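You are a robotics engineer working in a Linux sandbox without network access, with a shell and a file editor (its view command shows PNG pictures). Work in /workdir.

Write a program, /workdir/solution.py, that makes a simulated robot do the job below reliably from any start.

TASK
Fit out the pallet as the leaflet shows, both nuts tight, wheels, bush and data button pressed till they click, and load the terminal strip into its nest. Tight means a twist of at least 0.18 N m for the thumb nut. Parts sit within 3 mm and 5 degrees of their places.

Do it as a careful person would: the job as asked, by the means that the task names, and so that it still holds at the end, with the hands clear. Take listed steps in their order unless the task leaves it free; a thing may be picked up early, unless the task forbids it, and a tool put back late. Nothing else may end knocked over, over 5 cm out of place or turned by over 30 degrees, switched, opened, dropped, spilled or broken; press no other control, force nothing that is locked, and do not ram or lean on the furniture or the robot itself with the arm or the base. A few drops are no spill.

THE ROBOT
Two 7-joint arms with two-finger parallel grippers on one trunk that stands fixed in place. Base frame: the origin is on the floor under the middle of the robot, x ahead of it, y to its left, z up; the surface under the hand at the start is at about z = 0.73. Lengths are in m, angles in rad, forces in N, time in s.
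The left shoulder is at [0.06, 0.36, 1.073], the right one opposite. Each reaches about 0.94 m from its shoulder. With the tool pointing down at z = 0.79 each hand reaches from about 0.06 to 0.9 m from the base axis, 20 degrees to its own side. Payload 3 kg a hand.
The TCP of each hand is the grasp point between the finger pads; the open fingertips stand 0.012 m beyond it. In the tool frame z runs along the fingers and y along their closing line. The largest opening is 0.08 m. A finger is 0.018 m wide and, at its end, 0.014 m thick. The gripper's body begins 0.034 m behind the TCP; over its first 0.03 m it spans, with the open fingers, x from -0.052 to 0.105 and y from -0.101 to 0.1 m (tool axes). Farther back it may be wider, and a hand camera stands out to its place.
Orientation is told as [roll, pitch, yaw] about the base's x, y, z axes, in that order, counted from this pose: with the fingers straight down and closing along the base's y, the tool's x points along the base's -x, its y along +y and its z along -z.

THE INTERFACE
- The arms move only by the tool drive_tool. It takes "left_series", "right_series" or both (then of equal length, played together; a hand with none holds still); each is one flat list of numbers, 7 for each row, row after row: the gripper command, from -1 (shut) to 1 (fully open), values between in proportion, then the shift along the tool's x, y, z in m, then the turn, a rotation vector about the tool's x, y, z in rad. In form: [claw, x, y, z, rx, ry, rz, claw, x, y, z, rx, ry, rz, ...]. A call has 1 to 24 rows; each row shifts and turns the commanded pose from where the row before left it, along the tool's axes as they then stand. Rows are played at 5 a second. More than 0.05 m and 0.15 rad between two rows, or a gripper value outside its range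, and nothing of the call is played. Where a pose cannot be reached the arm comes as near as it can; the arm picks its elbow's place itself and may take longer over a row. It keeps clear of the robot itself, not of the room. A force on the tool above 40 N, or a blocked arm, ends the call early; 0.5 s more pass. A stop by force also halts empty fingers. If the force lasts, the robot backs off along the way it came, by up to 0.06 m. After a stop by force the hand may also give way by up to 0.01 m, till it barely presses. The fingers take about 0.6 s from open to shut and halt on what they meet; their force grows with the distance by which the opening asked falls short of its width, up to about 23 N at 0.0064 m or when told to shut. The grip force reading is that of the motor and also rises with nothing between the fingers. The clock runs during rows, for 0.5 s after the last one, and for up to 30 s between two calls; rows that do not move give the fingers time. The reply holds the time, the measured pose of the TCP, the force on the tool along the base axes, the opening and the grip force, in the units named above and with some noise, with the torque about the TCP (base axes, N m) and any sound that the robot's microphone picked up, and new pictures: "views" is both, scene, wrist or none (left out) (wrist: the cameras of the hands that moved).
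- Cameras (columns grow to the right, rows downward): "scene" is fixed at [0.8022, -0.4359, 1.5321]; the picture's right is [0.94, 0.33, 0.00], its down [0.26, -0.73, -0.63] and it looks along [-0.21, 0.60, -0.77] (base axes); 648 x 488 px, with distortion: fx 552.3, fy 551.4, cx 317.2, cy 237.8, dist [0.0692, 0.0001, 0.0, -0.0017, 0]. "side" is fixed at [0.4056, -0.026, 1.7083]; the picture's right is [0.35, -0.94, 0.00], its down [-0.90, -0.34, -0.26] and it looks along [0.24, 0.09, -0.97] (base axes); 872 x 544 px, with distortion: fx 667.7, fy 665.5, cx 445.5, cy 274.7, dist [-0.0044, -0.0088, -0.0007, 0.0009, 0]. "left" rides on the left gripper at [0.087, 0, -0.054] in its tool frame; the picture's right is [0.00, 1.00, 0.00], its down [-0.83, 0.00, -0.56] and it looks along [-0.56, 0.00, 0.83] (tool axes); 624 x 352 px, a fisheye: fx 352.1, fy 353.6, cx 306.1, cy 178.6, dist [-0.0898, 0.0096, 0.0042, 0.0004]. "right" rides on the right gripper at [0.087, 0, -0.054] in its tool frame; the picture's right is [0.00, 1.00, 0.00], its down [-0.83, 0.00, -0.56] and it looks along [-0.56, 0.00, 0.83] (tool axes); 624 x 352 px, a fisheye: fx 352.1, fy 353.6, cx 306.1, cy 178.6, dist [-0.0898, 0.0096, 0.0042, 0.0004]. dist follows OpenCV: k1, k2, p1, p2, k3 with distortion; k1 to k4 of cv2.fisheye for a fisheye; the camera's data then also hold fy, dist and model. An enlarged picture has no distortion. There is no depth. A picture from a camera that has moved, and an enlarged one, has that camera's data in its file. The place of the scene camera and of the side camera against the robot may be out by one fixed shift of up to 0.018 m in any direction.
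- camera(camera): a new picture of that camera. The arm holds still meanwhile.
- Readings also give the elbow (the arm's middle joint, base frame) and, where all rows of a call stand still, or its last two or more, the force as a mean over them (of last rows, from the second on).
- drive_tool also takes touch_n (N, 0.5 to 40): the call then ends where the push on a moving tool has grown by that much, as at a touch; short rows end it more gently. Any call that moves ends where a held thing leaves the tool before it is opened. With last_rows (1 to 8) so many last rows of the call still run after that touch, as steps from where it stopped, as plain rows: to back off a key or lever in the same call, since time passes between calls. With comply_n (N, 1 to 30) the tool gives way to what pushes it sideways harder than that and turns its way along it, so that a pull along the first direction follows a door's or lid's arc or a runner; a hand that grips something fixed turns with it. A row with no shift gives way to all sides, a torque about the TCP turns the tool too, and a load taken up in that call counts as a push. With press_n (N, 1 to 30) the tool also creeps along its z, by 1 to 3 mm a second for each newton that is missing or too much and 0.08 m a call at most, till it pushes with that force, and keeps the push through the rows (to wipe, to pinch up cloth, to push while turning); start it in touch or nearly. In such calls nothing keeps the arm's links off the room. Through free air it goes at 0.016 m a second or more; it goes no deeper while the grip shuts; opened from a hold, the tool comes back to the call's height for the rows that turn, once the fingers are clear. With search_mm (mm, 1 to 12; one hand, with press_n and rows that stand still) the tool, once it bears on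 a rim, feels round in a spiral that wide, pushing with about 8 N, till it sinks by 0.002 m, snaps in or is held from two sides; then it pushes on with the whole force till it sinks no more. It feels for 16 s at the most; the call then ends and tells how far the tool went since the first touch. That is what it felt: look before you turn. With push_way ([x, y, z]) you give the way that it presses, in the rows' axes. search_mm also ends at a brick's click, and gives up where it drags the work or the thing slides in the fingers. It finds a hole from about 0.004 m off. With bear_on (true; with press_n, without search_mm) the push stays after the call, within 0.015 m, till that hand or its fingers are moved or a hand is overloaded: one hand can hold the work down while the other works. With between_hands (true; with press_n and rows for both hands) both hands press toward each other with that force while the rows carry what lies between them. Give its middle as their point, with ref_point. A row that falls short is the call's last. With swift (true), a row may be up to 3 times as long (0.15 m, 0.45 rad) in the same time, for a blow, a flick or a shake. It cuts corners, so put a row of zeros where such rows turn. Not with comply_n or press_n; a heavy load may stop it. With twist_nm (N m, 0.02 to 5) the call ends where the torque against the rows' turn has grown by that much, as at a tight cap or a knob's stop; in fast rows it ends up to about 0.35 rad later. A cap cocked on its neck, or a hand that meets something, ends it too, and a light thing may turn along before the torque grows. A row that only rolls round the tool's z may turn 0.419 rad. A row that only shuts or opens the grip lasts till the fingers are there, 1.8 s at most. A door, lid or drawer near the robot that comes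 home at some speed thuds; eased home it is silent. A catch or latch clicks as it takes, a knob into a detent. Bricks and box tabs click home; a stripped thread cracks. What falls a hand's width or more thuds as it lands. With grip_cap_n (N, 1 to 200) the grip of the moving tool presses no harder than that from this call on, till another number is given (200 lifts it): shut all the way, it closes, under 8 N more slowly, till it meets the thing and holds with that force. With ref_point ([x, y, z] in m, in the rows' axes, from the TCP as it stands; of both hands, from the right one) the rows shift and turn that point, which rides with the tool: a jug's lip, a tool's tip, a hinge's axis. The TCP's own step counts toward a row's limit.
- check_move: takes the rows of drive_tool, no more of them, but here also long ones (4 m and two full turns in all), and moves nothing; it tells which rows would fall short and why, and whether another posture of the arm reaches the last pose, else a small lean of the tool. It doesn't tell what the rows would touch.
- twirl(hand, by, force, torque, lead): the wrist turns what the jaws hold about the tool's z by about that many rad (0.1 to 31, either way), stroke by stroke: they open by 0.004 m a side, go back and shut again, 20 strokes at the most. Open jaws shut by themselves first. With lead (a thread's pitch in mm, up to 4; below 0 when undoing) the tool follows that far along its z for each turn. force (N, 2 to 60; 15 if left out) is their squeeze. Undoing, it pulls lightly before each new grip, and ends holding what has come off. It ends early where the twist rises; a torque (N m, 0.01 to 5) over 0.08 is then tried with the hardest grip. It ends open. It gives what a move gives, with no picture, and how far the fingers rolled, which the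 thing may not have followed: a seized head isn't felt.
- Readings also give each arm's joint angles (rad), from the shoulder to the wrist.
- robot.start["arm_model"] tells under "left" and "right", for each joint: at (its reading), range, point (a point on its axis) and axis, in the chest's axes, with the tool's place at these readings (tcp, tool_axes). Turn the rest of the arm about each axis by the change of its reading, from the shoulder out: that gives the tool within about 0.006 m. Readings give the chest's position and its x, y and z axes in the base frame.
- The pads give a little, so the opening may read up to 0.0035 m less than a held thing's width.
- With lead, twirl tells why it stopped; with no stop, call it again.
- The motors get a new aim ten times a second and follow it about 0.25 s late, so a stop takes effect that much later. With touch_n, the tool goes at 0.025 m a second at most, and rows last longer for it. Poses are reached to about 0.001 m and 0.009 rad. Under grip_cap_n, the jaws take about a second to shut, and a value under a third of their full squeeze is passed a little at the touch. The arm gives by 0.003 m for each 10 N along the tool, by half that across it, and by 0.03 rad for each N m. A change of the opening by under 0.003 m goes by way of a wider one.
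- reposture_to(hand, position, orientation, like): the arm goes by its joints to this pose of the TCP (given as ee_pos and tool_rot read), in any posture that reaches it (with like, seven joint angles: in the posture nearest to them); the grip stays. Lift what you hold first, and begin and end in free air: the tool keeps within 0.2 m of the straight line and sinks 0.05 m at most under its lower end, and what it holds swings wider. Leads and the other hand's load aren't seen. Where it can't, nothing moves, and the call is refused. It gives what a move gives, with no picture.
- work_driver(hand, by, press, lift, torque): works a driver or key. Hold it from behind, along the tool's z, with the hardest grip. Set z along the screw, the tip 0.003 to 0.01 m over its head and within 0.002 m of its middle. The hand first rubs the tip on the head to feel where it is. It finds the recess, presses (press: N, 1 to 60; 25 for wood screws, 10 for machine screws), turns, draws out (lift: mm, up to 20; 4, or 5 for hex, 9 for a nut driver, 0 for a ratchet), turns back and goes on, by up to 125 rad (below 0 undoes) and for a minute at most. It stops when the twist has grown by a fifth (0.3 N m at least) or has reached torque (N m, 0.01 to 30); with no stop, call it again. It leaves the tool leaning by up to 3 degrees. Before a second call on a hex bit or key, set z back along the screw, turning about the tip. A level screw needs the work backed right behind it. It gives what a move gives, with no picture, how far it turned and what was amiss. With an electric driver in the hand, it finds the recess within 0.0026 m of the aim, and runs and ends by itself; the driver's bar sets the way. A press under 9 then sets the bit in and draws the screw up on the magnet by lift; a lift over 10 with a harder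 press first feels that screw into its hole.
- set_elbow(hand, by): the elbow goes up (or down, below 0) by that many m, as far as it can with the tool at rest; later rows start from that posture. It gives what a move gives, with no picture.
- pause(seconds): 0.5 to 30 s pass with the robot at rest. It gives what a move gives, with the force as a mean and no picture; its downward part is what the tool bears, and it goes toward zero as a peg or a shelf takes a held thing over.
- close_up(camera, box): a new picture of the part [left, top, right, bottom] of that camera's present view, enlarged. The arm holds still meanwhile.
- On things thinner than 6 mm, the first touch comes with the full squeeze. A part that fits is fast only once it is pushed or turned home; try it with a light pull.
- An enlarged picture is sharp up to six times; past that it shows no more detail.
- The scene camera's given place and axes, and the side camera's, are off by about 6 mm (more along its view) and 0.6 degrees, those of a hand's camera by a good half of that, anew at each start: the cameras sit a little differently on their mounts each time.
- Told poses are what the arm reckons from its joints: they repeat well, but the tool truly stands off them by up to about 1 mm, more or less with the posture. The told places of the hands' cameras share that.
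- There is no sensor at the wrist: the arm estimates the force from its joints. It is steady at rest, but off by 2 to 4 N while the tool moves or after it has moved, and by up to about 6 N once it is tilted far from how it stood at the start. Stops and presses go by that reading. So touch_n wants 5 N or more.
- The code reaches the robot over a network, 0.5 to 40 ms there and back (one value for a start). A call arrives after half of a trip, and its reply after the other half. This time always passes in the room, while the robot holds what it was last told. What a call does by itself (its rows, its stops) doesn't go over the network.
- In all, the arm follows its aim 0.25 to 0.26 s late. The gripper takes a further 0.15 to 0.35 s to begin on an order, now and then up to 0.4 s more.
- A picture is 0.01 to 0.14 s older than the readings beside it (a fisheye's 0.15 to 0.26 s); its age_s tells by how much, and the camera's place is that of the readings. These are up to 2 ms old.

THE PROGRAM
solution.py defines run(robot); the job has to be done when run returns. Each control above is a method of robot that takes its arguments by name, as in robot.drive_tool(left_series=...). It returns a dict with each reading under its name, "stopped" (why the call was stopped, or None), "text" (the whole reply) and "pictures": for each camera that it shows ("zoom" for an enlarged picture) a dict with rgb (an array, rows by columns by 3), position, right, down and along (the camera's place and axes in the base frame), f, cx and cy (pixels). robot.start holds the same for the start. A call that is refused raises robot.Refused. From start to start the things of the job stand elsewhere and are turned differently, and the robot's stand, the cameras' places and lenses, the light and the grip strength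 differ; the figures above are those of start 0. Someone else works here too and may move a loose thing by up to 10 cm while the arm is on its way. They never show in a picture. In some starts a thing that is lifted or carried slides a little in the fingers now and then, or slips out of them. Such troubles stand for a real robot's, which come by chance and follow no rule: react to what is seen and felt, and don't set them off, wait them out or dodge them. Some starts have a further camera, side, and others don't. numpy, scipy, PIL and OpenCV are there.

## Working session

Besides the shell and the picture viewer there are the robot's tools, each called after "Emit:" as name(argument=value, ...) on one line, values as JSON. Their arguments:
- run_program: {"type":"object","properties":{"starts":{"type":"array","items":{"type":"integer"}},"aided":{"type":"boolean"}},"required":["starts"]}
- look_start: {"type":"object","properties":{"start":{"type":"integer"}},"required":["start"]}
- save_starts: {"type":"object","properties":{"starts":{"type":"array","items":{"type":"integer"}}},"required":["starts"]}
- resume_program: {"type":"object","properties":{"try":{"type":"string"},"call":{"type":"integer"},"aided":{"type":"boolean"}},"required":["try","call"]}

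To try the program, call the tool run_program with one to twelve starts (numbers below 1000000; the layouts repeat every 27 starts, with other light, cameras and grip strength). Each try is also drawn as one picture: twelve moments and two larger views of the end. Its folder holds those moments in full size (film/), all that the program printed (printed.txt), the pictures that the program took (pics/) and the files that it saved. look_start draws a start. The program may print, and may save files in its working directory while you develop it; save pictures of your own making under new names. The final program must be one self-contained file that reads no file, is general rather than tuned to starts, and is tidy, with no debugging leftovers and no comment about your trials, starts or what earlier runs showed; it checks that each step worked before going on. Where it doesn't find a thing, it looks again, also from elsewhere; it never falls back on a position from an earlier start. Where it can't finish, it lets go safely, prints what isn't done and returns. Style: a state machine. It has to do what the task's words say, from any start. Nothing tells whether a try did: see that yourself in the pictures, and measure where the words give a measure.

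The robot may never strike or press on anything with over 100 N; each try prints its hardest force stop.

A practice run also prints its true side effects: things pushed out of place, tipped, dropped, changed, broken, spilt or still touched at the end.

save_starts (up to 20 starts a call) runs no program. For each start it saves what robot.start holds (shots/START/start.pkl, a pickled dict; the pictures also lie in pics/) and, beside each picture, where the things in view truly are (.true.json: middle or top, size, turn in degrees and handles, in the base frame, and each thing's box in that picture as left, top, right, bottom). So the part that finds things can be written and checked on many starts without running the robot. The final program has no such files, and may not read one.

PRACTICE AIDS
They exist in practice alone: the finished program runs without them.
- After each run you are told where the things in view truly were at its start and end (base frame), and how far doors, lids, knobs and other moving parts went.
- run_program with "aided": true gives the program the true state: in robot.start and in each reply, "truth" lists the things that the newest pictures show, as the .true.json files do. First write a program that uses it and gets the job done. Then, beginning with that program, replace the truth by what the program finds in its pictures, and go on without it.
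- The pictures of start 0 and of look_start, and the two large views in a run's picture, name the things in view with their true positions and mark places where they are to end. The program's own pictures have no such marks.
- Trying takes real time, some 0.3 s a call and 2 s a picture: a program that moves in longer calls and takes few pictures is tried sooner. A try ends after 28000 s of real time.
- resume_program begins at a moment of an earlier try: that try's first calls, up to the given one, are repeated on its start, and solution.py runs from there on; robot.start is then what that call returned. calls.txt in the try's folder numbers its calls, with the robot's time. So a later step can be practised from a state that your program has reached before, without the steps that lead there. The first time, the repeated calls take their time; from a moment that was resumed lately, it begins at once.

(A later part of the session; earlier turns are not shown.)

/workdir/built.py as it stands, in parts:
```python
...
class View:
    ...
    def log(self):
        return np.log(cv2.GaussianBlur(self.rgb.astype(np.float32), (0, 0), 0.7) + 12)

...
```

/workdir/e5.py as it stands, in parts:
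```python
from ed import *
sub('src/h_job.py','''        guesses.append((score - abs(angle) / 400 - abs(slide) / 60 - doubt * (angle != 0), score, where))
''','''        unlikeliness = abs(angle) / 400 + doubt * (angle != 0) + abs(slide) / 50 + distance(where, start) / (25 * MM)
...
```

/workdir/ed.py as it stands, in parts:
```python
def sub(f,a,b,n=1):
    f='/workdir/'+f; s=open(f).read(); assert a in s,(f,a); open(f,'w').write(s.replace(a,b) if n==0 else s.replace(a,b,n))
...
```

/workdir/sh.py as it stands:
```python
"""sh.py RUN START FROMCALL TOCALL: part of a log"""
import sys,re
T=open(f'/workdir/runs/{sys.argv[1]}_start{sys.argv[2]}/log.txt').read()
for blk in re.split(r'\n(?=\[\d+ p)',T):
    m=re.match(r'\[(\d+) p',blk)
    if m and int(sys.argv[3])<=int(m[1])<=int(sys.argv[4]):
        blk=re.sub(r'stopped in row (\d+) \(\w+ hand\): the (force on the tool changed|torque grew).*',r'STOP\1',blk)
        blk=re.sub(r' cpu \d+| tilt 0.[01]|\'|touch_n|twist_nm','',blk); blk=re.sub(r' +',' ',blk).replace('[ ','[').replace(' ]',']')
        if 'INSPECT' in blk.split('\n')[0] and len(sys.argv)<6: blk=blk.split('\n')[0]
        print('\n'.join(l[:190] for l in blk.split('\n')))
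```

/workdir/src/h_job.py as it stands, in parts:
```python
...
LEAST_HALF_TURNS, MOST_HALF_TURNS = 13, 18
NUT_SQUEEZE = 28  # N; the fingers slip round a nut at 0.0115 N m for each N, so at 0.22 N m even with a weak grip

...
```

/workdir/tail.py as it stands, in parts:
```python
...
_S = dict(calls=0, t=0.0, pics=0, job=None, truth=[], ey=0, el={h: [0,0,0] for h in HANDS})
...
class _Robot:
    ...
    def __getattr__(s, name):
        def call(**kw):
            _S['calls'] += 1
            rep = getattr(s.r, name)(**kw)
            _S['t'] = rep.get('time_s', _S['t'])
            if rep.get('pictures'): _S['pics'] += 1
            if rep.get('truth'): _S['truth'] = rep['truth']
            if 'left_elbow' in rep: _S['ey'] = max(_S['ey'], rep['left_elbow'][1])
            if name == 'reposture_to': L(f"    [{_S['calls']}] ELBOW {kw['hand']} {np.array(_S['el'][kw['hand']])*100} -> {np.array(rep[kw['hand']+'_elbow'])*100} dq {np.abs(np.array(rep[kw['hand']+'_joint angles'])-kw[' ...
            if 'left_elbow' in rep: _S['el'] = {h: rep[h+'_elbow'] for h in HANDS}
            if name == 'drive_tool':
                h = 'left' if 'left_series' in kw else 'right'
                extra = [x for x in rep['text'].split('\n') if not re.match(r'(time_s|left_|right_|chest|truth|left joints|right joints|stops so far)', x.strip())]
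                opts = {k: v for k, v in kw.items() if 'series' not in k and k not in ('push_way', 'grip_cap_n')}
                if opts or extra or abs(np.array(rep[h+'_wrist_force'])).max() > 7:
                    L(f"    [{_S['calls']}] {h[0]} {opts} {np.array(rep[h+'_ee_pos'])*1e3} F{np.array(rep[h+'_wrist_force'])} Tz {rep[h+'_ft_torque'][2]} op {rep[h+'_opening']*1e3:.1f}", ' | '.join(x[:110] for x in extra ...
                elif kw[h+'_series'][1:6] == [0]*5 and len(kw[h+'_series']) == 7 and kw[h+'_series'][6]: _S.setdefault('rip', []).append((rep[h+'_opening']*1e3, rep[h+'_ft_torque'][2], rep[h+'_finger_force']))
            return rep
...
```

```bash
cd /workdir && cat src/g_planning.py
```

```text
# ---------------------------------------------------------------- planning grips and ways

PAD_POINT, PAD_TIP, PAD_HALF = 6, 12.5, 9  # mm: the point of the pad that takes a part, its end, its half width
PICK_PLAYS, RELEASE_PLAY = (5, 2), 2.5     # mm between each open finger and the part
PRESS_OPENING = 10                         # mm: leaves room for a post between the fingertips
LEAST_SPARE_REACH = 0.012
ROLL_MARGIN = 0.45
RELAY_COST = 5


# The hand's body, the box on its back, the camera with its bracket, and the last link, in the tool frame.
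HAND_SKIN = np.vstack([box_skin((-20, -101, -90), (20, 101, -34), 14), box_skin((-52, -42, -95), (-24, 42, -42), 14),
                       box_skin((20, -15, -95), (75, 15, -66), 15), box_skin((70, -24, -72), (98, 24, -49), 14),
                       box_skin((80, -24, -100), (112, 24, -74), 16), box_skin((-40, -40, -230), (40, 40, -100), 40)])
WRIST_SKIN = 0.07 * unit(np.array([p for p in itertools.product((-1, 0, 1), repeat=3) if any(p)], float))


@cache
def finger_skin(width, play):
    """The room that the fingers take between holding that width and standing off it by play."""
    one = np.vstack([box_skin((-half, width / 2, near), (half, width / 2 + play + thickness, far), 4 if far > 10 else 7)
                     for near, far, thickness, half in FINGER_SECTIONS])
    return np.vstack([one, one * [1, -1, 1]])


def carried(poses, points):
    """The points of the tool frame for each of many poses."""
    return points @ poses[:, :3, :3].transpose(0, 2, 1) + poses[:, None, :3, 3]


def pose_costs(arm, poses, terrain, fingers):
    """How awkward each tool pose is; infinite if it is out of reach or would hit something."""
    slant = np.abs(poses[:, 2, 1])
    costs = np.where((slant < 0.5) & (poses[:, 2, 2] < -0.45), 5 * slant, np.inf)
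    left = np.flatnonzero(np.isfinite(costs))
    spare, roll, wrist = arm.posture(poses[left])
    low, high = arm.roll_range
    possible = (spare > LEAST_SPARE_REACH) & (roll > low + ROLL_MARGIN) & (roll < high - ROLL_MARGIN)
    costs[left] += np.where(possible, 60 * np.maximum(0.035 - spare, 0) + 0.25 * np.abs(roll), np.inf)
    left, wrist = left[possible], wrist[possible]
    body = np.minimum(terrain.gap(carried(poses[left], HAND_SKIN), 7), terrain.gap(wrist[:, None] + WRIST_SKIN, 7))
    costs[left] += np.where(body < 3 * MM, np.inf, np.maximum(1.5 - body / 0.01, 0))
    left = np.flatnonzero(np.isfinite(costs))
    points = carried(poses[left], fingers)
    for margin, penalty in ((1, np.inf), (3, 2), (6, 0.7)):
        costs[left] += np.where(terrain.gap(points, margin) < 0.4 * MM, penalty, 0)
    return costs


def crowding(points, terrain):
    """How short of room a part would be with its points at each of many places; 100 or more off the bare board."""
    near = sum(penalty * (terrain.under(points, margin).max(-1) > BOARD_TOP + MM) for margin, penalty in ((8, 100), (18, 2), (30, 1)))
    return near + 100 * (terrain.under(points, -8).min(-1) < BOARD_TOP - MM)


def touching(point):
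    """Tool poses that put the fingertips on a point from above, and a cost for each."""
    yaws, leans = np.array(list(itertools.product(range(0, 360, 15), (0, -12, 12, -24, 24)))).T
    tips = [pose((-np.sign(lean) * PAD_HALF * MM, 0, -PAD_TIP * MM)) for lean in leans]
    return np.array([pose(point, tool_rotation(yaw * DEG, lean * DEG)) for yaw, lean in zip(yaws, leans)]) @ tips, np.abs(leans) / 12


@dataclass
class Grip:
    """The tool's pose in a part's frame, and the width in mm that it then holds."""
    tool: np.ndarray
    width: float
    cost: float = 0.0
    onset: np.ndarray = None  # the tool's pose as it shuts, if that tips the part
    firm: bool = True         # good enough to fit the part with


def pad_depth(lean):
    """How far in mm the lowest corner of a leaning finger lies under its pad's point."""
    return (PAD_TIP - PAD_POINT) * math.cos(lean) + PAD_HALF * abs(math.sin(lean))


def grip_pose(point, yaw, lean):
    """The tool's pose that has its pad's point at that point, given in mm."""
    rotation = tool_rotation(yaw, lean)
    return pose((np.array(point) - PAD_POINT * rotation[:, 2]) * MM, rotation)


def plain_grips(kind):
    """Grips across a part. Those that lean far serve where it lies on its side."""
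    leans = {sign * lean for lean in (0, 10, 20, 30, 35, 40, 45, 50, 55, 60, 70, 80, 90) for sign in (-1, 1)}
    shifts = {NEST: (0, -20, 20, -40, 40), STRIP: (0, -12, 12)}.get(kind, (0,))
    sides = [(yaw, kind.width) for yaw in ((90, -90) if kind.spins == 1 else (90,))] + [(0, 26)] * (kind is FLAG)
    for (yaw, width), lean, shift, lift in itertools.product(sides, sorted(leans), shifts, (0, 2.5)):
        if abs(lean) > 30 and (kind is NEST or shift):
            continue
        toward_hand = unit(square_to(-tool_rotation(yaw * DEG, lean * DEG)[:, 2], UP))
        when_lying = max(0, pad_depth((90 - abs(lean)) * DEG) + 1.3 - kind.width / 2) if abs(lean) >= 30 else 0
        for offset in {0, when_lying}:
            point = offset * toward_hand + [0, shift, kind.floor + 2 + pad_depth(lean * DEG) + lift]
            cost = abs(lean) / 12 + abs(shift) / 25 + lift / 2 + offset / 2 + 3 * (width != kind.width)
            yield Grip(grip_pose(point, yaw * DEG, lean * DEG), width, cost)


def reaching_grips(kind):
    """Grips that get at the strip or the nest where no plain one does: tipped over, or by a wall of the pocket."""
    if kind is STRIP:
        choices = [(0, 30, 0.5, tip) for tip in (-12, 12)]
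    else:
        choices = [(x, width, 3, tip * np.sign(x)) for x, width in ((-25.25, 5.5), (18.25, 19.5)) for tip in (0, 6, 11)]
    for (x, width, floor, tip), yaw, shift, lean in itertools.product(choices, (90, -90), (0, -22, 22), (0, -15, 15)):
        if kind is STRIP or not lean:
            tool = grip_pose((x, shift, floor + pad_depth(lean * DEG)), yaw * DEG, lean * DEG)
            pivot = pose(np.array([x - np.sign(tip) * width / 2 * (kind is NEST), 0, floor]) * MM)
            onset = pivot @ pose(rotation=about_y(tip * DEG)) @ inverse(pivot) @ tool
            yield Grip(tool, width, 4 + abs(tip) / 5 + abs(shift) / 22 + abs(lean) / 12, onset, firm=False)


def slanting_grips(kind):
    """Grips from edge to opposite edge of the strip or the nest, for when it leans on something."""
    half_width, half_length, half_height = kind.shape.solids[0][2] / MM
    for sense, beyond, yaw, shift in itertools.product((-1, 1), (0, 12), (90, -90), (0, -0.3, 0.3)):
        roll = about_y(sense * (math.atan2(half_height, half_width) + beyond * DEG))
        across, _, along = np.abs([half_width, 0, -sense * half_height] @ roll)
        tool = pose(rotation=roll) @ grip_pose((0, shift * half_length, 2.5 - along), yaw * DEG, 0)
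        yield Grip(tool, 2 * across, 7 + beyond / 12 + 3 * abs(shift), firm=False)


def lengthwise_grips(kind):
    """Grips from end to end of a round part that lies on its side."""
    heights = kind.shape.skin[:, 2] / MM
    least = max(0, pad_depth(0) + 1.3 - kind.width / 2)
    for side, rise in itertools.product((-1, 1), {least, max(least, 4)}):
        point = np.array([rise, 0, (heights.max() + heights.min()) / 2])
        tool = pose(point * MM, about_y(90 * DEG)) @ grip_pose((0, 0, 0), side * 90 * DEG, 0)
        yield Grip(tool, np.ptp(heights), 5 + (rise - least) / 2, firm=False)


def overturned_grips(kind):
    """Grips for a part that has fallen badly: upside down, askew or on edge."""
    heights = kind.shape.skin[:, 2] / MM
    if not kind.reversible and kind is not NEST:
        upside_down = pose((0, 0, (heights.max() + kind.floor) * MM), about_y(math.pi))
        yield from (Grip(upside_down @ grip.tool, grip.width, grip.cost + 1, firm=False) for grip in plain_grips(kind))
    if kind.spins == ROUND:
        for lean, (along, back) in itertools.product(range(0, 360, 15), ((0, 0), (0, 4), (-5, 2), (5, 2))):
            tool = grip_pose((0, 0, 0), 90 * DEG, lean * DEG) @ pose(np.array([along, 0, -back]) * MM)
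            yield Grip(tool, kind.width, 8 + (abs(along) + back) / 3, firm=False)
    else:
        leans = range(-30, 31, 15) if kind is NEST else range(-50, 51, 5)
        for side, yaw, lean in itertools.product((-90, 90), (-90, 90), leans):
            tool = grip_pose((0, 0, kind.width / 2 - 9), yaw * DEG, lean * DEG)
            yield Grip(pose(rotation=about_y(side * DEG)) @ tool, np.ptp(heights), 6 + abs(lean) / 12, firm=False)


@cache
def grips_of(kind):
    """The ways to hold a part, the plainest first."""
    grips = list(plain_grips(kind))
    if kind.spins == ROUND:
        grips += [*lengthwise_grips(kind), *overturned_grips(kind)]
    elif kind.large:
        grips += [*reaching_grips(kind), *slanting_grips(kind), *overturned_grips(kind)]
    return sorted(grips, key=lambda grip: grip.cost)


def spun(kind, poses):
    """Each of the poses in all the turns that leave the part looking the same."""
    spins = np.array([pose(rotation=about_z(2 * math.pi * index / kind.spins)) for index in range(kind.spins)])
    return (np.array(poses)[:, None] @ spins).reshape(-1, 4, 4)


def alike(kind, a, b):
    """Whether two poses of a part would do equally well or badly."""
    if kind.spins != ROUND:
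        return turn_between(spun(kind, [a]), b).min() < 0.1
    return angle_between(a[:3, 2], b[:3, 2]) < 0.1 and (distance(a, b) < 0.05 or a[2, 2] < 0.5)


def turn_between(poses, other):
    return np.arccos(np.clip(((poses[:, :3, :3] * other[:3, :3]).sum((1, 2)) - 1) / 2, -1, 1))


@dataclass
class Move:
    """One arm takes a part with a grip and brings it to a target: its seat or a free spot."""
    arm: Arm
    part: Part
    grip: Grip
    pick: np.ndarray
    target: np.ndarray
    cost: float
    play: float
    seat: Seat = None


@dataclass
class Drag:
    """One arm bears on a part with its shut fingertips, from that pose, and shifts them sideways."""
    arm: Arm
    part: Part
    start: np.ndarray
    shift: np.ndarray
    cost: float
    seat = None


class Planner:
    """Chooses arms, grips and places. The more doubt, the more it strays from its first choice."""

    def __init__(self, arms, bench):
        self.arms, self.bench = arms, bench
        self.doubt = 0.0
        self.failed = []  # tool poses that could not be got to
        self.play = PICK_PLAYS[0]
        self.chance = np.random.default_rng(0)

    def best(self, arm, poses, terrain, fingers, turned_from, extra=0.0):
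        """The cost and the index of the best of some tool poses."""
        costs = pose_costs(arm, poses, terrain, fingers) + extra + 0.5 * turn_between(poses, turned_from)
        costs += self.doubt * self.chance.random(len(costs))
        for failed in self.failed:
            costs += 8 * ((np.linalg.norm(poses[:, :3, 3] - failed[:3, 3], axis=1) < 0.012) & (turn_between(poses, failed) < 0.35))
        return costs.min(), costs.argmin()

    def allows(self, arm, tool, width):
        """Whether the arm can let go of something that wide at that pose."""
        return np.isfinite(pose_costs(arm, tool[None], self.bench.terrain(), finger_skin(width, RELEASE_PLAY))[0])

    def placing(self, arm, kind, grip, terrain, targets, turned_from):
        """The cost of bringing a held part to the best of the (pose, cost) targets, and that pose."""
        poses = spun(kind, [where for where, _ in targets])
        cost, index = self.best(arm, poses @ grip.tool, terrain, finger_skin(grip.width, RELEASE_PLAY), turned_from,
                                np.repeat([cost for _, cost in targets], kind.spins))
        return cost, poses[index]

    def moving(self, part, targets, terrain, seat=None):
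        """The best way to take the part to one of the targets in one grip, or None."""
        ends = [part.pose, part.pose @ END_OVER_END][:1 + part.kind.reversible]
        best, poses = None, spun(part.kind, ends)
        for grip, arm in itertools.product(grips_of(part.kind), self.arms):
            if not targets or (best and grip.cost >= best.cost):
                break
            picks = poses @ (grip.tool if grip.onset is None else grip.onset)
            if seat and not grip.firm or picks[:, 2, 2].min() > -0.45:
                continue
            cost, index = self.best(arm, picks, terrain, finger_skin(grip.width, self.play), arm.aim)
            cost += grip.cost + 0.6 * (distance(arm.aim, arm.home) < 0.02)
            if cost < (best.cost if best else np.inf):
                more, target = self.placing(arm, part.kind, grip, terrain, targets, picks[index])
                if cost + more < (best.cost if best else np.inf):
                    best = Move(arm, part, grip, picks[index], target, cost + more, self.play, seat)
        return best

    def fitting(self, part, seat, terrain):
        return self.moving(part, [(seat.on(self.bench.pallet), 0)], terrain, seat)

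    def free_spots(self, part, rotations, keep_clear=()):
        """Poses at which the part could stand on the board with room round it, each with a cost."""
        bench, spots = self.bench, []
        terrain = bench.terrain(part, keep_clear)
        grid = apply(bench.board, np.array(list(itertools.product(range(-105, 106, 21), range(-280, 281, 28), [0]))) * MM)
        far = np.max([np.linalg.norm((grid - arm.shoulder)[:, :2], axis=1) for arm in self.arms], 0)
        for rotation in rotations:
            skin = part.kind.shape.skin @ rotation.T
            costs = crowding(grid[:, None] + skin, terrain) + 8 * np.maximum(far - 0.72, 0)
            costs += np.linalg.norm(grid - part.pose[:3, 3], axis=1)
            spots += [(pose(grid[index] - skin[:, 2].min() * UP, rotation), costs[index])
                      for index in np.argsort(costs)[:30] if costs[index] < 100]
        return spots

    def upright_spots(self, part, keep_clear=()):
        if part.kind in (DOWEL, FLAG):
            return self.empty_holders(part)
        yaws = (0,) if part.kind.spins == ROUND else np.arange(0, 360 / part.kind.spins, 45)
        return self.free_spots(part, [about_z(yaw * DEG) for yaw in yaws], keep_clear)

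    def empty_holders(self, part):
        taken = [other.pose for other in self.bench.loose if other is not part]
        return [(where, 0) for kind, where in self.bench.holders()
                if kind is part.kind and all(distance(where, other) > 0.012 for other in taken)
                ] + [(part.pose, -1)] * self.bench.in_holder(part)

    def stopovers(self, part, keep_clear):
        """Lists of targets for a part that cannot go to its seat at once, the most helpful list first."""
        yield self.upright_spots(part, keep_clear)
        turns = [about_z(yaw * DEG) for yaw in range(0, 360, 30)]
        if part.kind.rights_itself and part.tilt > (15 if part.kind.large else 30) * DEG:
            tilts = [about_y(sense * part.kind.rights_itself * DEG) for sense in (1, -1)[:1 + (part.kind is NEST)]]
            spots = self.free_spots(part, [t @ tilt for t in turns for tilt in tilts], keep_clear)
            yield [(where, cost + 2) for where, cost in spots[::3]]
        if part.tilt > 40 * DEG and part.kind is not NEST:
            on_side = about_y(90 * DEG) if part.kind is FLAG else about_x(90 * DEG)
            yield [(where, cost + 5) for where, cost in self.free_spots(part, [t @ on_side for t in turns], keep_clear)[::3]]

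    def relaying(self, part, seat, terrain, keep_clear=(), twice=False):
        """A move to a free spot from which the part gets on to the seat, if there is one, at once or by another; or None."""
        for spots in self.stopovers(part, keep_clear):
            for _ in range(8):
                move = self.moving(part, spots, terrain)
                if not move:
                    break
                there = Part(part.kind, levelled(move.target))
                onward = seat and (self.relaying if twice else self.fitting)(there, seat, terrain)
                if onward or not seat:
                    move.cost += RELAY_COST + (onward.cost if onward else 0)
                    return move
                spots = [(where, cost) for where, cost in spots if not alike(part.kind, where, move.target)]
        return None

    def fetching(self, part, seat, keep_clear=()):
        """The first move of the best way to get the part into the seat or, with no seat, out of the way."""
        terrain = self.bench.terrain(part)
        for twice, self.play in itertools.product((False, True), PICK_PLAYS):
            moves = [seat and self.fitting(part, seat, terrain)]
            if not moves[0] or moves[0].cost > RELAY_COST + 3:
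                moves.append(self.relaying(part, seat, terrain, keep_clear, twice))
            if any(moves):
                return min(filter(None, moves), key=lambda move: move.cost)
        return None

    def freeing(self, part):
        """For a part that has no way to its seat: a move to a place with more room, else a drag, else None."""
        terrain, level = self.bench.terrain(part), levelled(part.pose)
        if crowding(apply(part.pose, part.kind.shape.skin), terrain) > 1:
            spots = self.free_spots(part, [about_z(yaw * DEG) @ level[:3, :3] for yaw in range(0, 360, 45)])
            for self.play in PICK_PLAYS:
                if move := self.moving(part, spots[::2], terrain):
                    return move
        elif abs(level[2, 2]) > 0.5:
            return None
        return min(self.drags(part, terrain), key=lambda drag: drag.cost, default=None)

    def drags(self, part, terrain):
        """Ways to slide a part off what it leans on, or to topple one that stands on edge onto its foot."""
        kind, points = part.kind, apply(part.pose, part.kind.shape.cloud)
        own, middle, sunk = Terrain(placed([part])), points.mean(0), min(terrain.gap(points, -1), 0)
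        for heading, length in itertools.product(range(0, 360, 15), (0.025, 0.045, 0.065)):
            way = about_z(heading * DEG)[:, 0]
            path = points + np.outer(np.arange(length, 0, -4 * MM), way)[:, None]
            overturns = abs(part.pose[2, 2]) < 0.5 and not kind.reversible and way @ part.pose[:3, 2] > -0.7
            rolled_to = path[0].mean(0) + 0.25 * way * (kind.spins == ROUND)
            off_table = apply(inverse(self.bench.board), rolled_to)[0] < (20 - TABLE_AHEAD) * MM
            if terrain.gap(path, -1).min() < sunk - 2 * MM or off_table or overturns and kind.large:
                continue
            covered = [terrain.under(path[0], margin) > BOARD_TOP + MM for margin in (0, 3, 8, 18)]
            cost = 30 * length + 5 * overturns + 20 * covered[0].mean() + 2 * np.any(covered, 1).sum()
            spot = middle + way * 0.6 * ((points - middle) @ way).max() * (not is_level(part.pose, 15))
            spot[2] = points[np.linalg.norm((points - spot)[:, :2], axis=1) < 10 * MM, 2].max(initial=0)
            starts, extra = touching(spot)
            extra[own.gap(carried(starts, HAND_SKIN), 5) < 3 * MM] = np.inf
            for arm in self.arms:
                at_end = pose_costs(arm, pose(length * way) @ starts, terrain, finger_skin(0, 0))
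                more, index = self.best(arm, starts, terrain, finger_skin(0, 0), arm.aim, 3 * extra + at_end)
                if np.isfinite(more):
                    yield Drag(arm, part, starts[index], length * way, cost + more / 3)

    def pairing(self, parts, seats):
        """Pairs of part and seat that make the least work in all: first a part in the way, then the easiest."""
        costs, self.play = np.zeros((len(parts), len(seats))), PICK_PLAYS[0]
        for row, part in enumerate(parts if costs.size > 1 else []):
            terrain = self.bench.terrain(part)
            moves = (self.fitting(part, seat, terrain) for seat in seats)
            costs[row] = [min(move.cost if move else np.inf, RELAY_COST + 6) for move in moves]
        pairs = sorted(zip(*linear_sum_assignment(costs)), key=lambda pair: costs[pair] - 50 * self.bench.on_pallet(parts[pair[0]]))
        return [(parts[row], seats[column]) for row, column in pairs]

    def pressing(self, seat):
        """The arm and the tool's pose that put the fingertips on top of the part in a seat."""
        top = raised(seat.on(self.bench.pallet), seat.kind.shape.skin[:, 2].max())[:3, 3]
        terrain, (poses, extra) = self.bench.terrain(seat), touching(top)
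        (cost, index), arm = min(((self.best(arm, poses, terrain, finger_skin(PRESS_OPENING, 0), arm.aim, extra), arm)
                                  for arm in self.arms), key=lambda choice: choice[0])
        if not np.isfinite(cost):
            raise Mishap(f"no finger gets at the top of the {seat.kind.name}")
        return arm, poses[index]

    def viewpoint(self, arm, point, reach, turn_by):
        """A pose from which the arm's camera sees the point, as near to that distance and turn as may be."""
        choices = list(itertools.product((1, 1.15, 1.3), (1, 0.7, 0.4, 0), (0, 10, 20, 30)))
        poses = np.array([arm.looking_at(point, reach * farther, tool_rotation(arm.bearing(point) + turn_by * share, lean * DEG))
                          for farther, share, lean in choices])
        extra = np.array([5 * farther - 4 * share + lean / 20 for farther, share, lean in choices])
        costs = pose_costs(arm, poses, self.bench.terrain(), finger_skin(80, 0)) + extra
        return poses[costs.argmin()] if np.isfinite(costs.min()) else None

    def lookout(self, arm, part, nearest):
        """The pose from which to look at a part: the nearest one, unless something hides the part from there."""
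        def hides(tool):
            eye = (tool @ arm.mount)[:3, 3]
            edges = apply(part.pose, part.kind.shape.seen_edges(apply(inverse(part.pose), eye))[0])
            return screened(edges, eye, self.bench.near_things(part)).mean() > 0.4

        others = (self.viewpoint(arm, part.pose[:3, 3], 0.17, turn_by) for turn_by in (0, -1, 1))
        return next((tool for tool in itertools.chain([nearest], others) if tool is not None and not hides(tool)), nearest)

    def pallet_pull(self, spare):
        """How far the pallet has to come nearer for all its seats to be reached with that much to spare."""
        def reached(seat, pallet):
            point, lean = seat.on(pallet)[:3, 3], {NUT: 0, NEST: 3, STRIP: 3}.get(seat.kind, 18) * DEG
            return any(arm.posture(pose(point, tool_rotation(arm.bearing(point), share * lean))[None])[0] > spare
                       for arm in self.arms for share in (0, 1))

        pulls = np.arange(0, 0.1, 0.005)
        return next((pull for pull in pulls if all(reached(seat, shifted(self.bench.pallet, [-pull, 0, 0]))
                                                   for seat in self.bench.seats)), pulls[-1])

    def post_grip(self, arm):
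        """A grip on the pallet's front post on the arm's own side that leaves room for the other hand."""
        pallet, (x, y) = self.bench.pallet, POSTS[2]
        choices = list(itertools.product(range(60, 121, 15), (0, 10, 20, 30)))
        poses = np.array([pallet @ grip_pose((x, y * arm.side, 4.5 + pad_depth(lean * DEG)), -arm.side * yaw * DEG, lean * DEG)
                          for yaw, lean in choices])
        own_side = (arm.side * carried(inverse(pallet) @ poses, HAND_SKIN)[..., 1]).min(1) > 0.012
        terrain = Terrain([thing for thing in self.bench.things() if thing[0] is not PALLET])
        extra = np.where(own_side, [abs(yaw - 90) / 20 + lean / 30 for yaw, lean in choices], np.inf)
        cost, index = self.best(arm, poses, terrain, finger_skin(8, 8), arm.aim, extra)
        return poses[index] if np.isfinite(cost) else None


def route(arm, goal, terrain, load=None):
    """Waypoints to the goal that lift the hand and its load, given as points in the tool frame, over all things."""
    fine = arm.way(goal, np.linspace(0, 1, 9))
    swept = sum(np.linalg.norm(difference(a, b)[3:]) for a, b in zip(fine, fine[1:]))
    count = max(1, math.ceil(max(distance(arm.aim, goal) / (0.85 * LONGEST_SHIFT), swept / (0.95 * LONGEST_TURN))))
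    fine = arm.way(goal, np.linspace(0, 1, 3 * count + 1))
    points = np.vstack([HAND_SKIN, finger_skin(round(arm.opening / MM / 4) * 4, 10), *([] if load is None else [load])])
    heights = fine[:, 2, 3] + np.maximum(0.012 - terrain.gap(carried(fine, points), 7), 0)
    heights = np.minimum(np.maximum.accumulate(heights), np.maximum.accumulate(heights[::-1])[::-1])
    lifts = [(heights - fine[:, 2, 3])[max(index - 2, 0):index + 3].max() for index in range(0, len(fine), 3)]
    waypoints = [raised(waypoint, lift) for waypoint, lift in zip(fine[::3], lifts)]
    return waypoints[int(lifts[0] < MM):] + [goal] * int(lifts[-1] > 0)
```

```bash
cd /workdir && ls runs/038_start428; head -c 1200 runs/038_start428/calls.txt; echo; grep -n -i "snap" runs/038_start428/calls.txt | head -3; grep -h -A1 "fingers_slip" runs/038_start428/log.txt | cut -c1-400 | head -12; sed -n '/_wrap(/,$p' tail.py | tail -25; head -5 solution.py
```

```text
calls.txt
film
film.png
log.txt
mov.pkl
pics
printed.txt
rec.pkl
solution.py
1 2.2 s drive_tool
2 4.1 s drive_tool
3 4.2 s camera
4 6.5 s drive_tool
5 8.2 s drive_tool
6 11.0 s drive_tool
7 13.1 s drive_tool
8 15.1 s drive_tool
9 15.2 s close_up
10 17.9 s drive_tool
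11 19.2 s drive_tool
12 19.3 s close_up
13 21.5 s drive_tool
14 22.6 s reposture_to
15 23.4 s reposture_to
16 24.3 s reposture_to
17 25.2 s reposture_to
18 26.2 s reposture_to
19 28.1 s drive_tool
20 29.7 s drive_tool
21 29.7 s close_up
22 32.6 s drive_tool
23 35.1 s drive_tool
24 37.1 s drive_tool
25 39.6 s drive_tool
26 39.7 s close_up
27 41.8 s drive_tool
28 43.1 s drive_tool
29 43.1 s close_up
30 45.3 s drive_tool
31 47.4 s drive_tool
32 48.9 s drive_tool
33 49.0 s close_up
34 51.1 s drive_tool
35 52.8 s drive_tool
36 52.9 s camera
37 52.9 s close_up
38 53.1 s close_up
39 53.2 s close_up
40 53.6 s close_up
41 55.0 s close_up
42 56.1 s close_up
43 57.5 s close_up
44 58.9 s close_up
45 60.2 s close_up
46 61.7 s close_up
47 63.1 s close_up
48 66.2 s drive_tool
49 67.6 s drive_tool
50 67.6 s camera
51 67.9 s close_up
52 69.3 s close_up
53 70.6 s close_up
54 74.0 s drive_tool
55 75.2 s reposture_to
56 76.1 s reposture_to
57 78.5 s drive_tool
58 81.2 s drive_tool
59 82.7 s drive_tool
60 82.7 s cam
  p49 fingers_slip: True 25.2/0.17 24.7/0.02 24.7/0.38 25.2/0.25 25.4/0.13 25.4/0.15 25.2/0.01 24.7/0.17 24.7/0.28 25.2/0.36 25.2/0.29 25.2/0.11 25.2/0.17 gf 20.8
  p50 measure_pallet: [758.7  12.  757.5] tilt 0.0 yaw -0.1 0.73
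--
  p55 fingers_slip: True 25.2/0.10 25.0/-0.04 24.7/0.24 25.0/0.26 25.2/0.26 25.2/0.15 25.2/0.19 25.0/0.11 24.7/0.19 25.0/0.22 25.2/0.15 25.2/0.06 25.2/-0.02 gf 20.9
  p56 measure_pallet: [759.5   9.7 757.4] tilt 0.0 yaw -0.2 0.78
def _wrap(name, show):
    f = globals()[name]
    def g(*a, **k):
        snap, args = _snapshot(), [_plain(x) for x in a]
        try: r = f(*a, **k)
        except Mishap: _pickle.dump((name, snap, args, None), _rec); _rec.flush(); raise
        _pickle.dump((name, snap, args, _plain(r)), _rec); _rec.flush()
        L(f"  p{_S['pics']} {name}:", show(r, *a, **k)); return r
    globals()[name] = g
def _d(a, b): d = difference(a, b); return f"{d[:3]*1e3} {d[3:]/DEG}"
_wrap('look_again', lambda r, arm, b, part: f"{r.score:.2f} {_d(matched(r.kind, r.pose, part.pose), part.pose)}")
_wrap('identify', lambda r, kind, spot, *a, **k: f"{kind.name} {r[1]:.2f} {P(r[0])} from {spot[:2,3]*1e3}")
_wrap('measure_seated', lambda r, view, b, seat, *a: f"{seat.kind.name} {r.score:.2f} {_d(matched(r.kind, r.pose, seat.on(b.pallet)), seat.on(b.pallet))}")
_wrap('measure_pallet', lambda r, arm, b, *a: f"{P(b.pallet)} {agreement(PALLET, b.pallet, [r]):.2f}")
_wrap('stray_spots', lambda r, *a: ' '.join(str(p[:2,3]*1e3) for p in r))
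_wrap('fingers_slip', lambda r, arm: f"{r} " + ' '.join('%.1f/%.2f' % x[:2] for x in _S['rip']) + ' gf %.1f' % _S.pop('rip')[-1][2])
def _held(r, arm, kind, held, **k):
    return ('None' if r is None else _d(r, held)) + f' op {arm.opening*1e3:.1f} gf {arm.readings[arm.hand+"_finger_force"]}'
_wrap('measure_held', _held)
def run(robot):
    job = _S['job'] = Job(_Robot(robot))
    try: job.run()
    except Exception: L(_tb.format_exc()); raise
    print(f"t {_S['t']:.0f} calls {_S['calls']} mishaps {len(job.mishaps)} cpu {_time.process_time():.0f} MB {__import__('resource').getrusage(0).ru_maxrss >> 10} elbow y {_S['ey']:.2f}")
import itertools
import math
import re
from contextlib import suppress
from dataclasses import dataclass
```

```bash
cd /workdir && cat > t47.py <<'EOF'
import glob,re,numpy as np
T=[];F=[]
for d in sorted(glob.glob('/workdir/runs/03[2-8]_start*')):
    for m in re.finditer(r'fingers_slip: (\w+) (.*) gf ([\d.]+)',open(d+'/log.txt').read()):
        tz=np.array([float(x.split('/')[1]) for x in m[2].split()])[-13:]
        (T if m[1]=='True' else F).append((tz.max(),np.sort(tz)[-3:].mean(),tz.mean(),float(m[3]),d[14:]))
for n,A in (('slip',T),('no',F)):
    a=np.array([x[:4] for x in A]); print(n,len(a))
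    if len(a): print(np.percentile(a,[0,1,5,25,50,75,100],axis=0).round(2))
print(sorted(T)[:6]); print(F[:10])
EOF
python t47.py; cat runs/038_start428/printed.txt
```

```text
The pallet is fitted out.
t 713 calls 458 mishaps 0 cpu 55 MB 226 elbow y 0.38Traceback (most recent call last):
  File "/workdir/t47.py", line 4, in <module>
    for m in re.finditer(r'fingers_slip: (\w+) (.*) gf ([\d.]+)',open(d+'/log.txt').read()):
                                                                 ~~~~^^^^^^^^^^^^^^
FileNotFoundError: [Errno 2] No such file or directory: '/workdir/runs/033_start204/log.txt'
```

```bash
cd /workdir && sed -i "s#runs/03\[2-8\]_start\*#runs/03[24-8]_start*#" t47.py && python t47.py
```

```text
slip 118
[[ 0.11  0.08 -0.08 20.1 ]
 [ 0.12  0.08 -0.05 20.3 ]
 [ 0.14  0.11 -0.   21.6 ]
 [ 0.25  0.21  0.08 24.3 ]
 [ 0.33  0.28  0.13 25.6 ]
 [ 0.39  0.34  0.19 26.88]
 [ 0.73  0.62  0.42 31.6 ]]
no 0
[(np.float64(0.11), np.float64(0.09000000000000001), np.float64(-0.033846153846153845), 23.8, '037_start415'), (np.float64(0.12), np.float64(0.10333333333333333), np.float64(0.0007692307692307688), 26.1, '036_start343'), (np.float64(0.12), np.float64(0.11666666666666665), np.float64(-0.07846153846153846), 21.6, '036_start342'), (np.float64(0.13), np.float64(0.10333333333333333), np.float64(0.027692307692307697), 23.0, '032_start212'), (np.float64(0.13), np.float64(0.12666666666666668), np.float64(0.05538461538461539), 29.3, '038_start424'), (np.float64(0.14), np.float64(0.08), np.float64(-0.006923076923076921), 24.2, '032_start203')]
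[]
```

```bash
cd /workdir && grep -h "fingers_slip" runs/037_start415/log.txt runs/036_start343/log.txt runs/036_start342/log.txt runs/038_start424/log.txt | cut -c1-260; python sh.py 037 415 100 175 | grep -v ELBOW | cut -c1-170 | head -70
```

```text
  p43 fingers_slip: True 24.6/0.08 24.6/0.11 25.1/-0.04 25.1/-0.08 25.1/-0.04 24.8/-0.12 24.6/-0.12 24.6/-0.07 25.1/0.07 25.1/0.08 25.1/-0.06 25.1/-0.04 24.6/-0.21 gf 23.8
  p50 fingers_slip: True 25.1/-0.17 24.8/-0.06 24.6/0.07 24.8/0.12 25.1/0.16 25.1/-0.03 25.1/-0.08 24.8/-0.02 24.6/0.05 24.8/0.25 25.1/0.20 25.1/0.04 25.1/0.00 gf 27.4
  p61 fingers_slip: True 25.2/0.02 24.8/-0.20 24.8/0.08 24.8/0.08 25.2/-0.05 25.2/0.01 25.2/-0.09 24.8/-0.17 24.8/0.09 24.8/0.12 25.2/0.10 25.2/0.05 25.2/-0.03 gf 26.1
  p67 fingers_slip: True 25.2/-0.04 24.8/-0.02 24.8/0.03 24.8/-0.05 25.2/0.00 25.2/0.04 25.2/-0.03 24.8/-0.03 24.8/-0.07 24.8/0.21 25.2/0.02 25.2/-0.05 25.2/0.07 gf 24.3
  p159 fingers_slip: True 24.8/0.00 24.8/0.12 25.1/-0.08 25.3/0.11 25.4/-0.19 25.3/-0.10 25.0/-0.20 24.8/0.02 25.1/0.08 25.3/-0.27 25.4/0.12 25.3/-0.31 25.0/-0.32 gf 21.6
  p165 fingers_slip: True 25.0/0.02 24.8/0.14 24.8/0.32 25.1/0.37 25.3/0.32 25.3/0.08 25.1/0.11 24.8/0.13 24.8/0.21 25.1/0.08 25.3/0.06 25.3/-0.11 25.1/0.10 gf 21.1
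  p41 fingers_slip: True 24.7/0.13 25.0/0.13 25.2/0.07 25.2/0.09 25.0/0.00 24.7/-0.04 24.7/0.07 24.7/0.06 25.2/0.04 25.2/0.12 25.0/0.04 24.7/-0.04 24.7/0.05 gf 29.3
  p47 fingers_slip: True 25.2/0.30 25.2/0.19 25.2/0.16 24.7/0.00 24.7/0.29 24.7/0.31 25.2/0.14 25.2/0.15 25.2/0.09 24.7/0.05 24.7/0.27 24.7/0.39 25.2/0.25 gf 29.1
[101 p36] 139s INSERT
 [103] l {: 6} [741. 10.7 778.3] F[0.2 0.7 2.7] Tz 0.0 op 55.6 STOP13
[105 p36] 147s CHECK
 p37 measure_pallet: [740.4 11.1 757.1] yaw -0.1 0.91
 p37 measure_seated: nest 0.96 [-0.3 0.5 0.] [0.1 0.2 0.1]
[106 p37] 147s CHOOSE
 thumb nut [585.1 -253.1 749.9] yaw 0.0 right -> (0, -62) cost 0.8 w 26.0 play 5 lean 0/0
[106 p37] 147s APPROACH
 p38 look_again: 0.93 [0.8 -2.8 -0.2] [-0. 0. 0.]
[114 p38] 158s CHOOSE
 thumb nut [585.9 -255.9 749.7] yaw 0.0 right -> (0, -62) cost 0.2 w 26.0 play 5 lean 0/0
[114 p38] 158s APPROACH
 p39 look_again: 0.91 [-0.1 0.1 -0.] [0. 0. 0.]
[116 p39] 160s GRASP
 [118] r {: 9} [585.7 -255.9 757.9] F[-0.4 0.4 0.9] Tz -0.1 op 36.5 
[120 p39] 167s CARRY
 p40 measure_held: [-1. -0.2 0.8] [0. -1. 0.] op 24.6 gf 43.3
 p41 measure_pallet: [739.8 10.1 756.8] yaw 0.5 0.84
 target [740.4 -51.9 789.1] yaw -90.0 tool z goal 798.2
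[124 p41] 170s INSERT
 [126] r {: 6} [739.7 -51.8 798.] F[0. -1. 1.1] Tz -0.07 op 24.6 STOP5
[128 p41] 177s CHECK
 p42 measure_pallet: [739.6 10.3 756.9] yaw 0.5 0.84
 p42 measure_seated: thumb nut 0.97 [0.3 -0.2 -1.] [-0. -0.2 -0.]
[129 p42] 177s CHOOSE
[129 p42] 177s TIGHTEN
 p43 measure_pallet: [739.3 10.7 757.2] yaw 0.6 0.82
 [139] r {: 9} [740.2 -51.2 790.] F[0.4 -2. 0.6] Tz -0.14 op 30.5 
 p43 fingers_slip: True 24.6/0.08 24.6/0.11 25.1/-0.04 25.1/-0.08 25.1/-0.04 24.8/-0.12 24.6/-0.12 24.6/-0.07 25.1/0.07 25.1/0.08 25.1/-0.06 25.1/-0.04 24.6/-0.21 gf 23.8
 p44 measure_pallet: [739.4 11. 757.1] yaw 0.4 0.80
 p44 measure_seated: thumb nut 0.94 [0.1 -0.1 -0.3] [0.3 0.6 -0.]
```

```bash
cd /workdir && python - <<'EOF'
from ed import sub
sub('tail.py',"""                opts = {k: v""","""                if kw.get('grip_cap_n') == NUT_SQUEEZE: _S.setdefault('free', []).append(rep[h+'_ft_torque'][2])
                opts = {k: v""")
sub('tail.py',"""' gf %.1f' % _S.pop('rip')[-1][2])""","""' gf %.1f' % _S.pop('rip')[-1][2] + ' free ' + ' '.join('%.2f' % x for x in _S.pop('free', [])))""")
p='src/a_geometry.py'; s=open(p).read()
doc='''"""Fits out the pallet as its leaflet shows: two dowels, the nest, two thumb nuts, four wheels, the data button,
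the bush and the flag, and then the terminal strip into the nest.

The hands' cameras find each part by its colour and place it by fitting a model to its edges. A planner picks the arm
and the grip. The state machine at the end of the file does the steps, checks each, and takes stock after a mishap.
"""
'''
if not s.startswith('"""'): open(p,'w').write(doc+s)
sub('src/h_job.py',"NUT_SQUEEZE = 28  # N; the fingers slip round a nut at 0.0115 N m for each N, so at 0.22 N m even with a weak grip","NUT_SQUEEZE = 28  # N; the fingers slip round a nut only at a twist of over 0.2 N m, and cannot strip its thread")
EOF
python mk.py && head -8 solution.py && (OMP_NUM_THREADS=1 timeout 550 python mock.py 0.05 3 20 2>&1 | tail -12)
```

```text
"""Fits out the pallet as its leaflet shows: two dowels, the nest, two thumb nuts, four wheels, the data button,
the bush and the flag, and then the terminal strip into the nest.

The hands' cameras find each part by its colour and place it by fitting a model to its edges. A planner picks the arm
and the grip. The state machine at the end of the file does the steps, checks each, and takes stock after a mishap.
"""
import itertools
import math
APPROACH: the dowel is not where it was
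CARRY: the right arm was a held thing left
CARRY: the right arm was a held thing left
The pallet is fitted out.
3 sim 753s calls 428 swivels 8/28 elbow gap 68 lim 0.33 q6 0.20 cpu 10s
CARRY: the left arm was a held thing left
The pallet is fitted out.
20 sim 599s calls 349 swivels 5/16 elbow gap 37 lim 0.22 q6 0.32 cpu 10s
```

```bash
cd /workdir && sed -i 's/ at a twist of over 0.2 N m, and cannot strip its thread/ at a twist of over 0.2 N m/' src/h_job.py && python mk.py && cp -r src src_039
```

```text
(no output)
```

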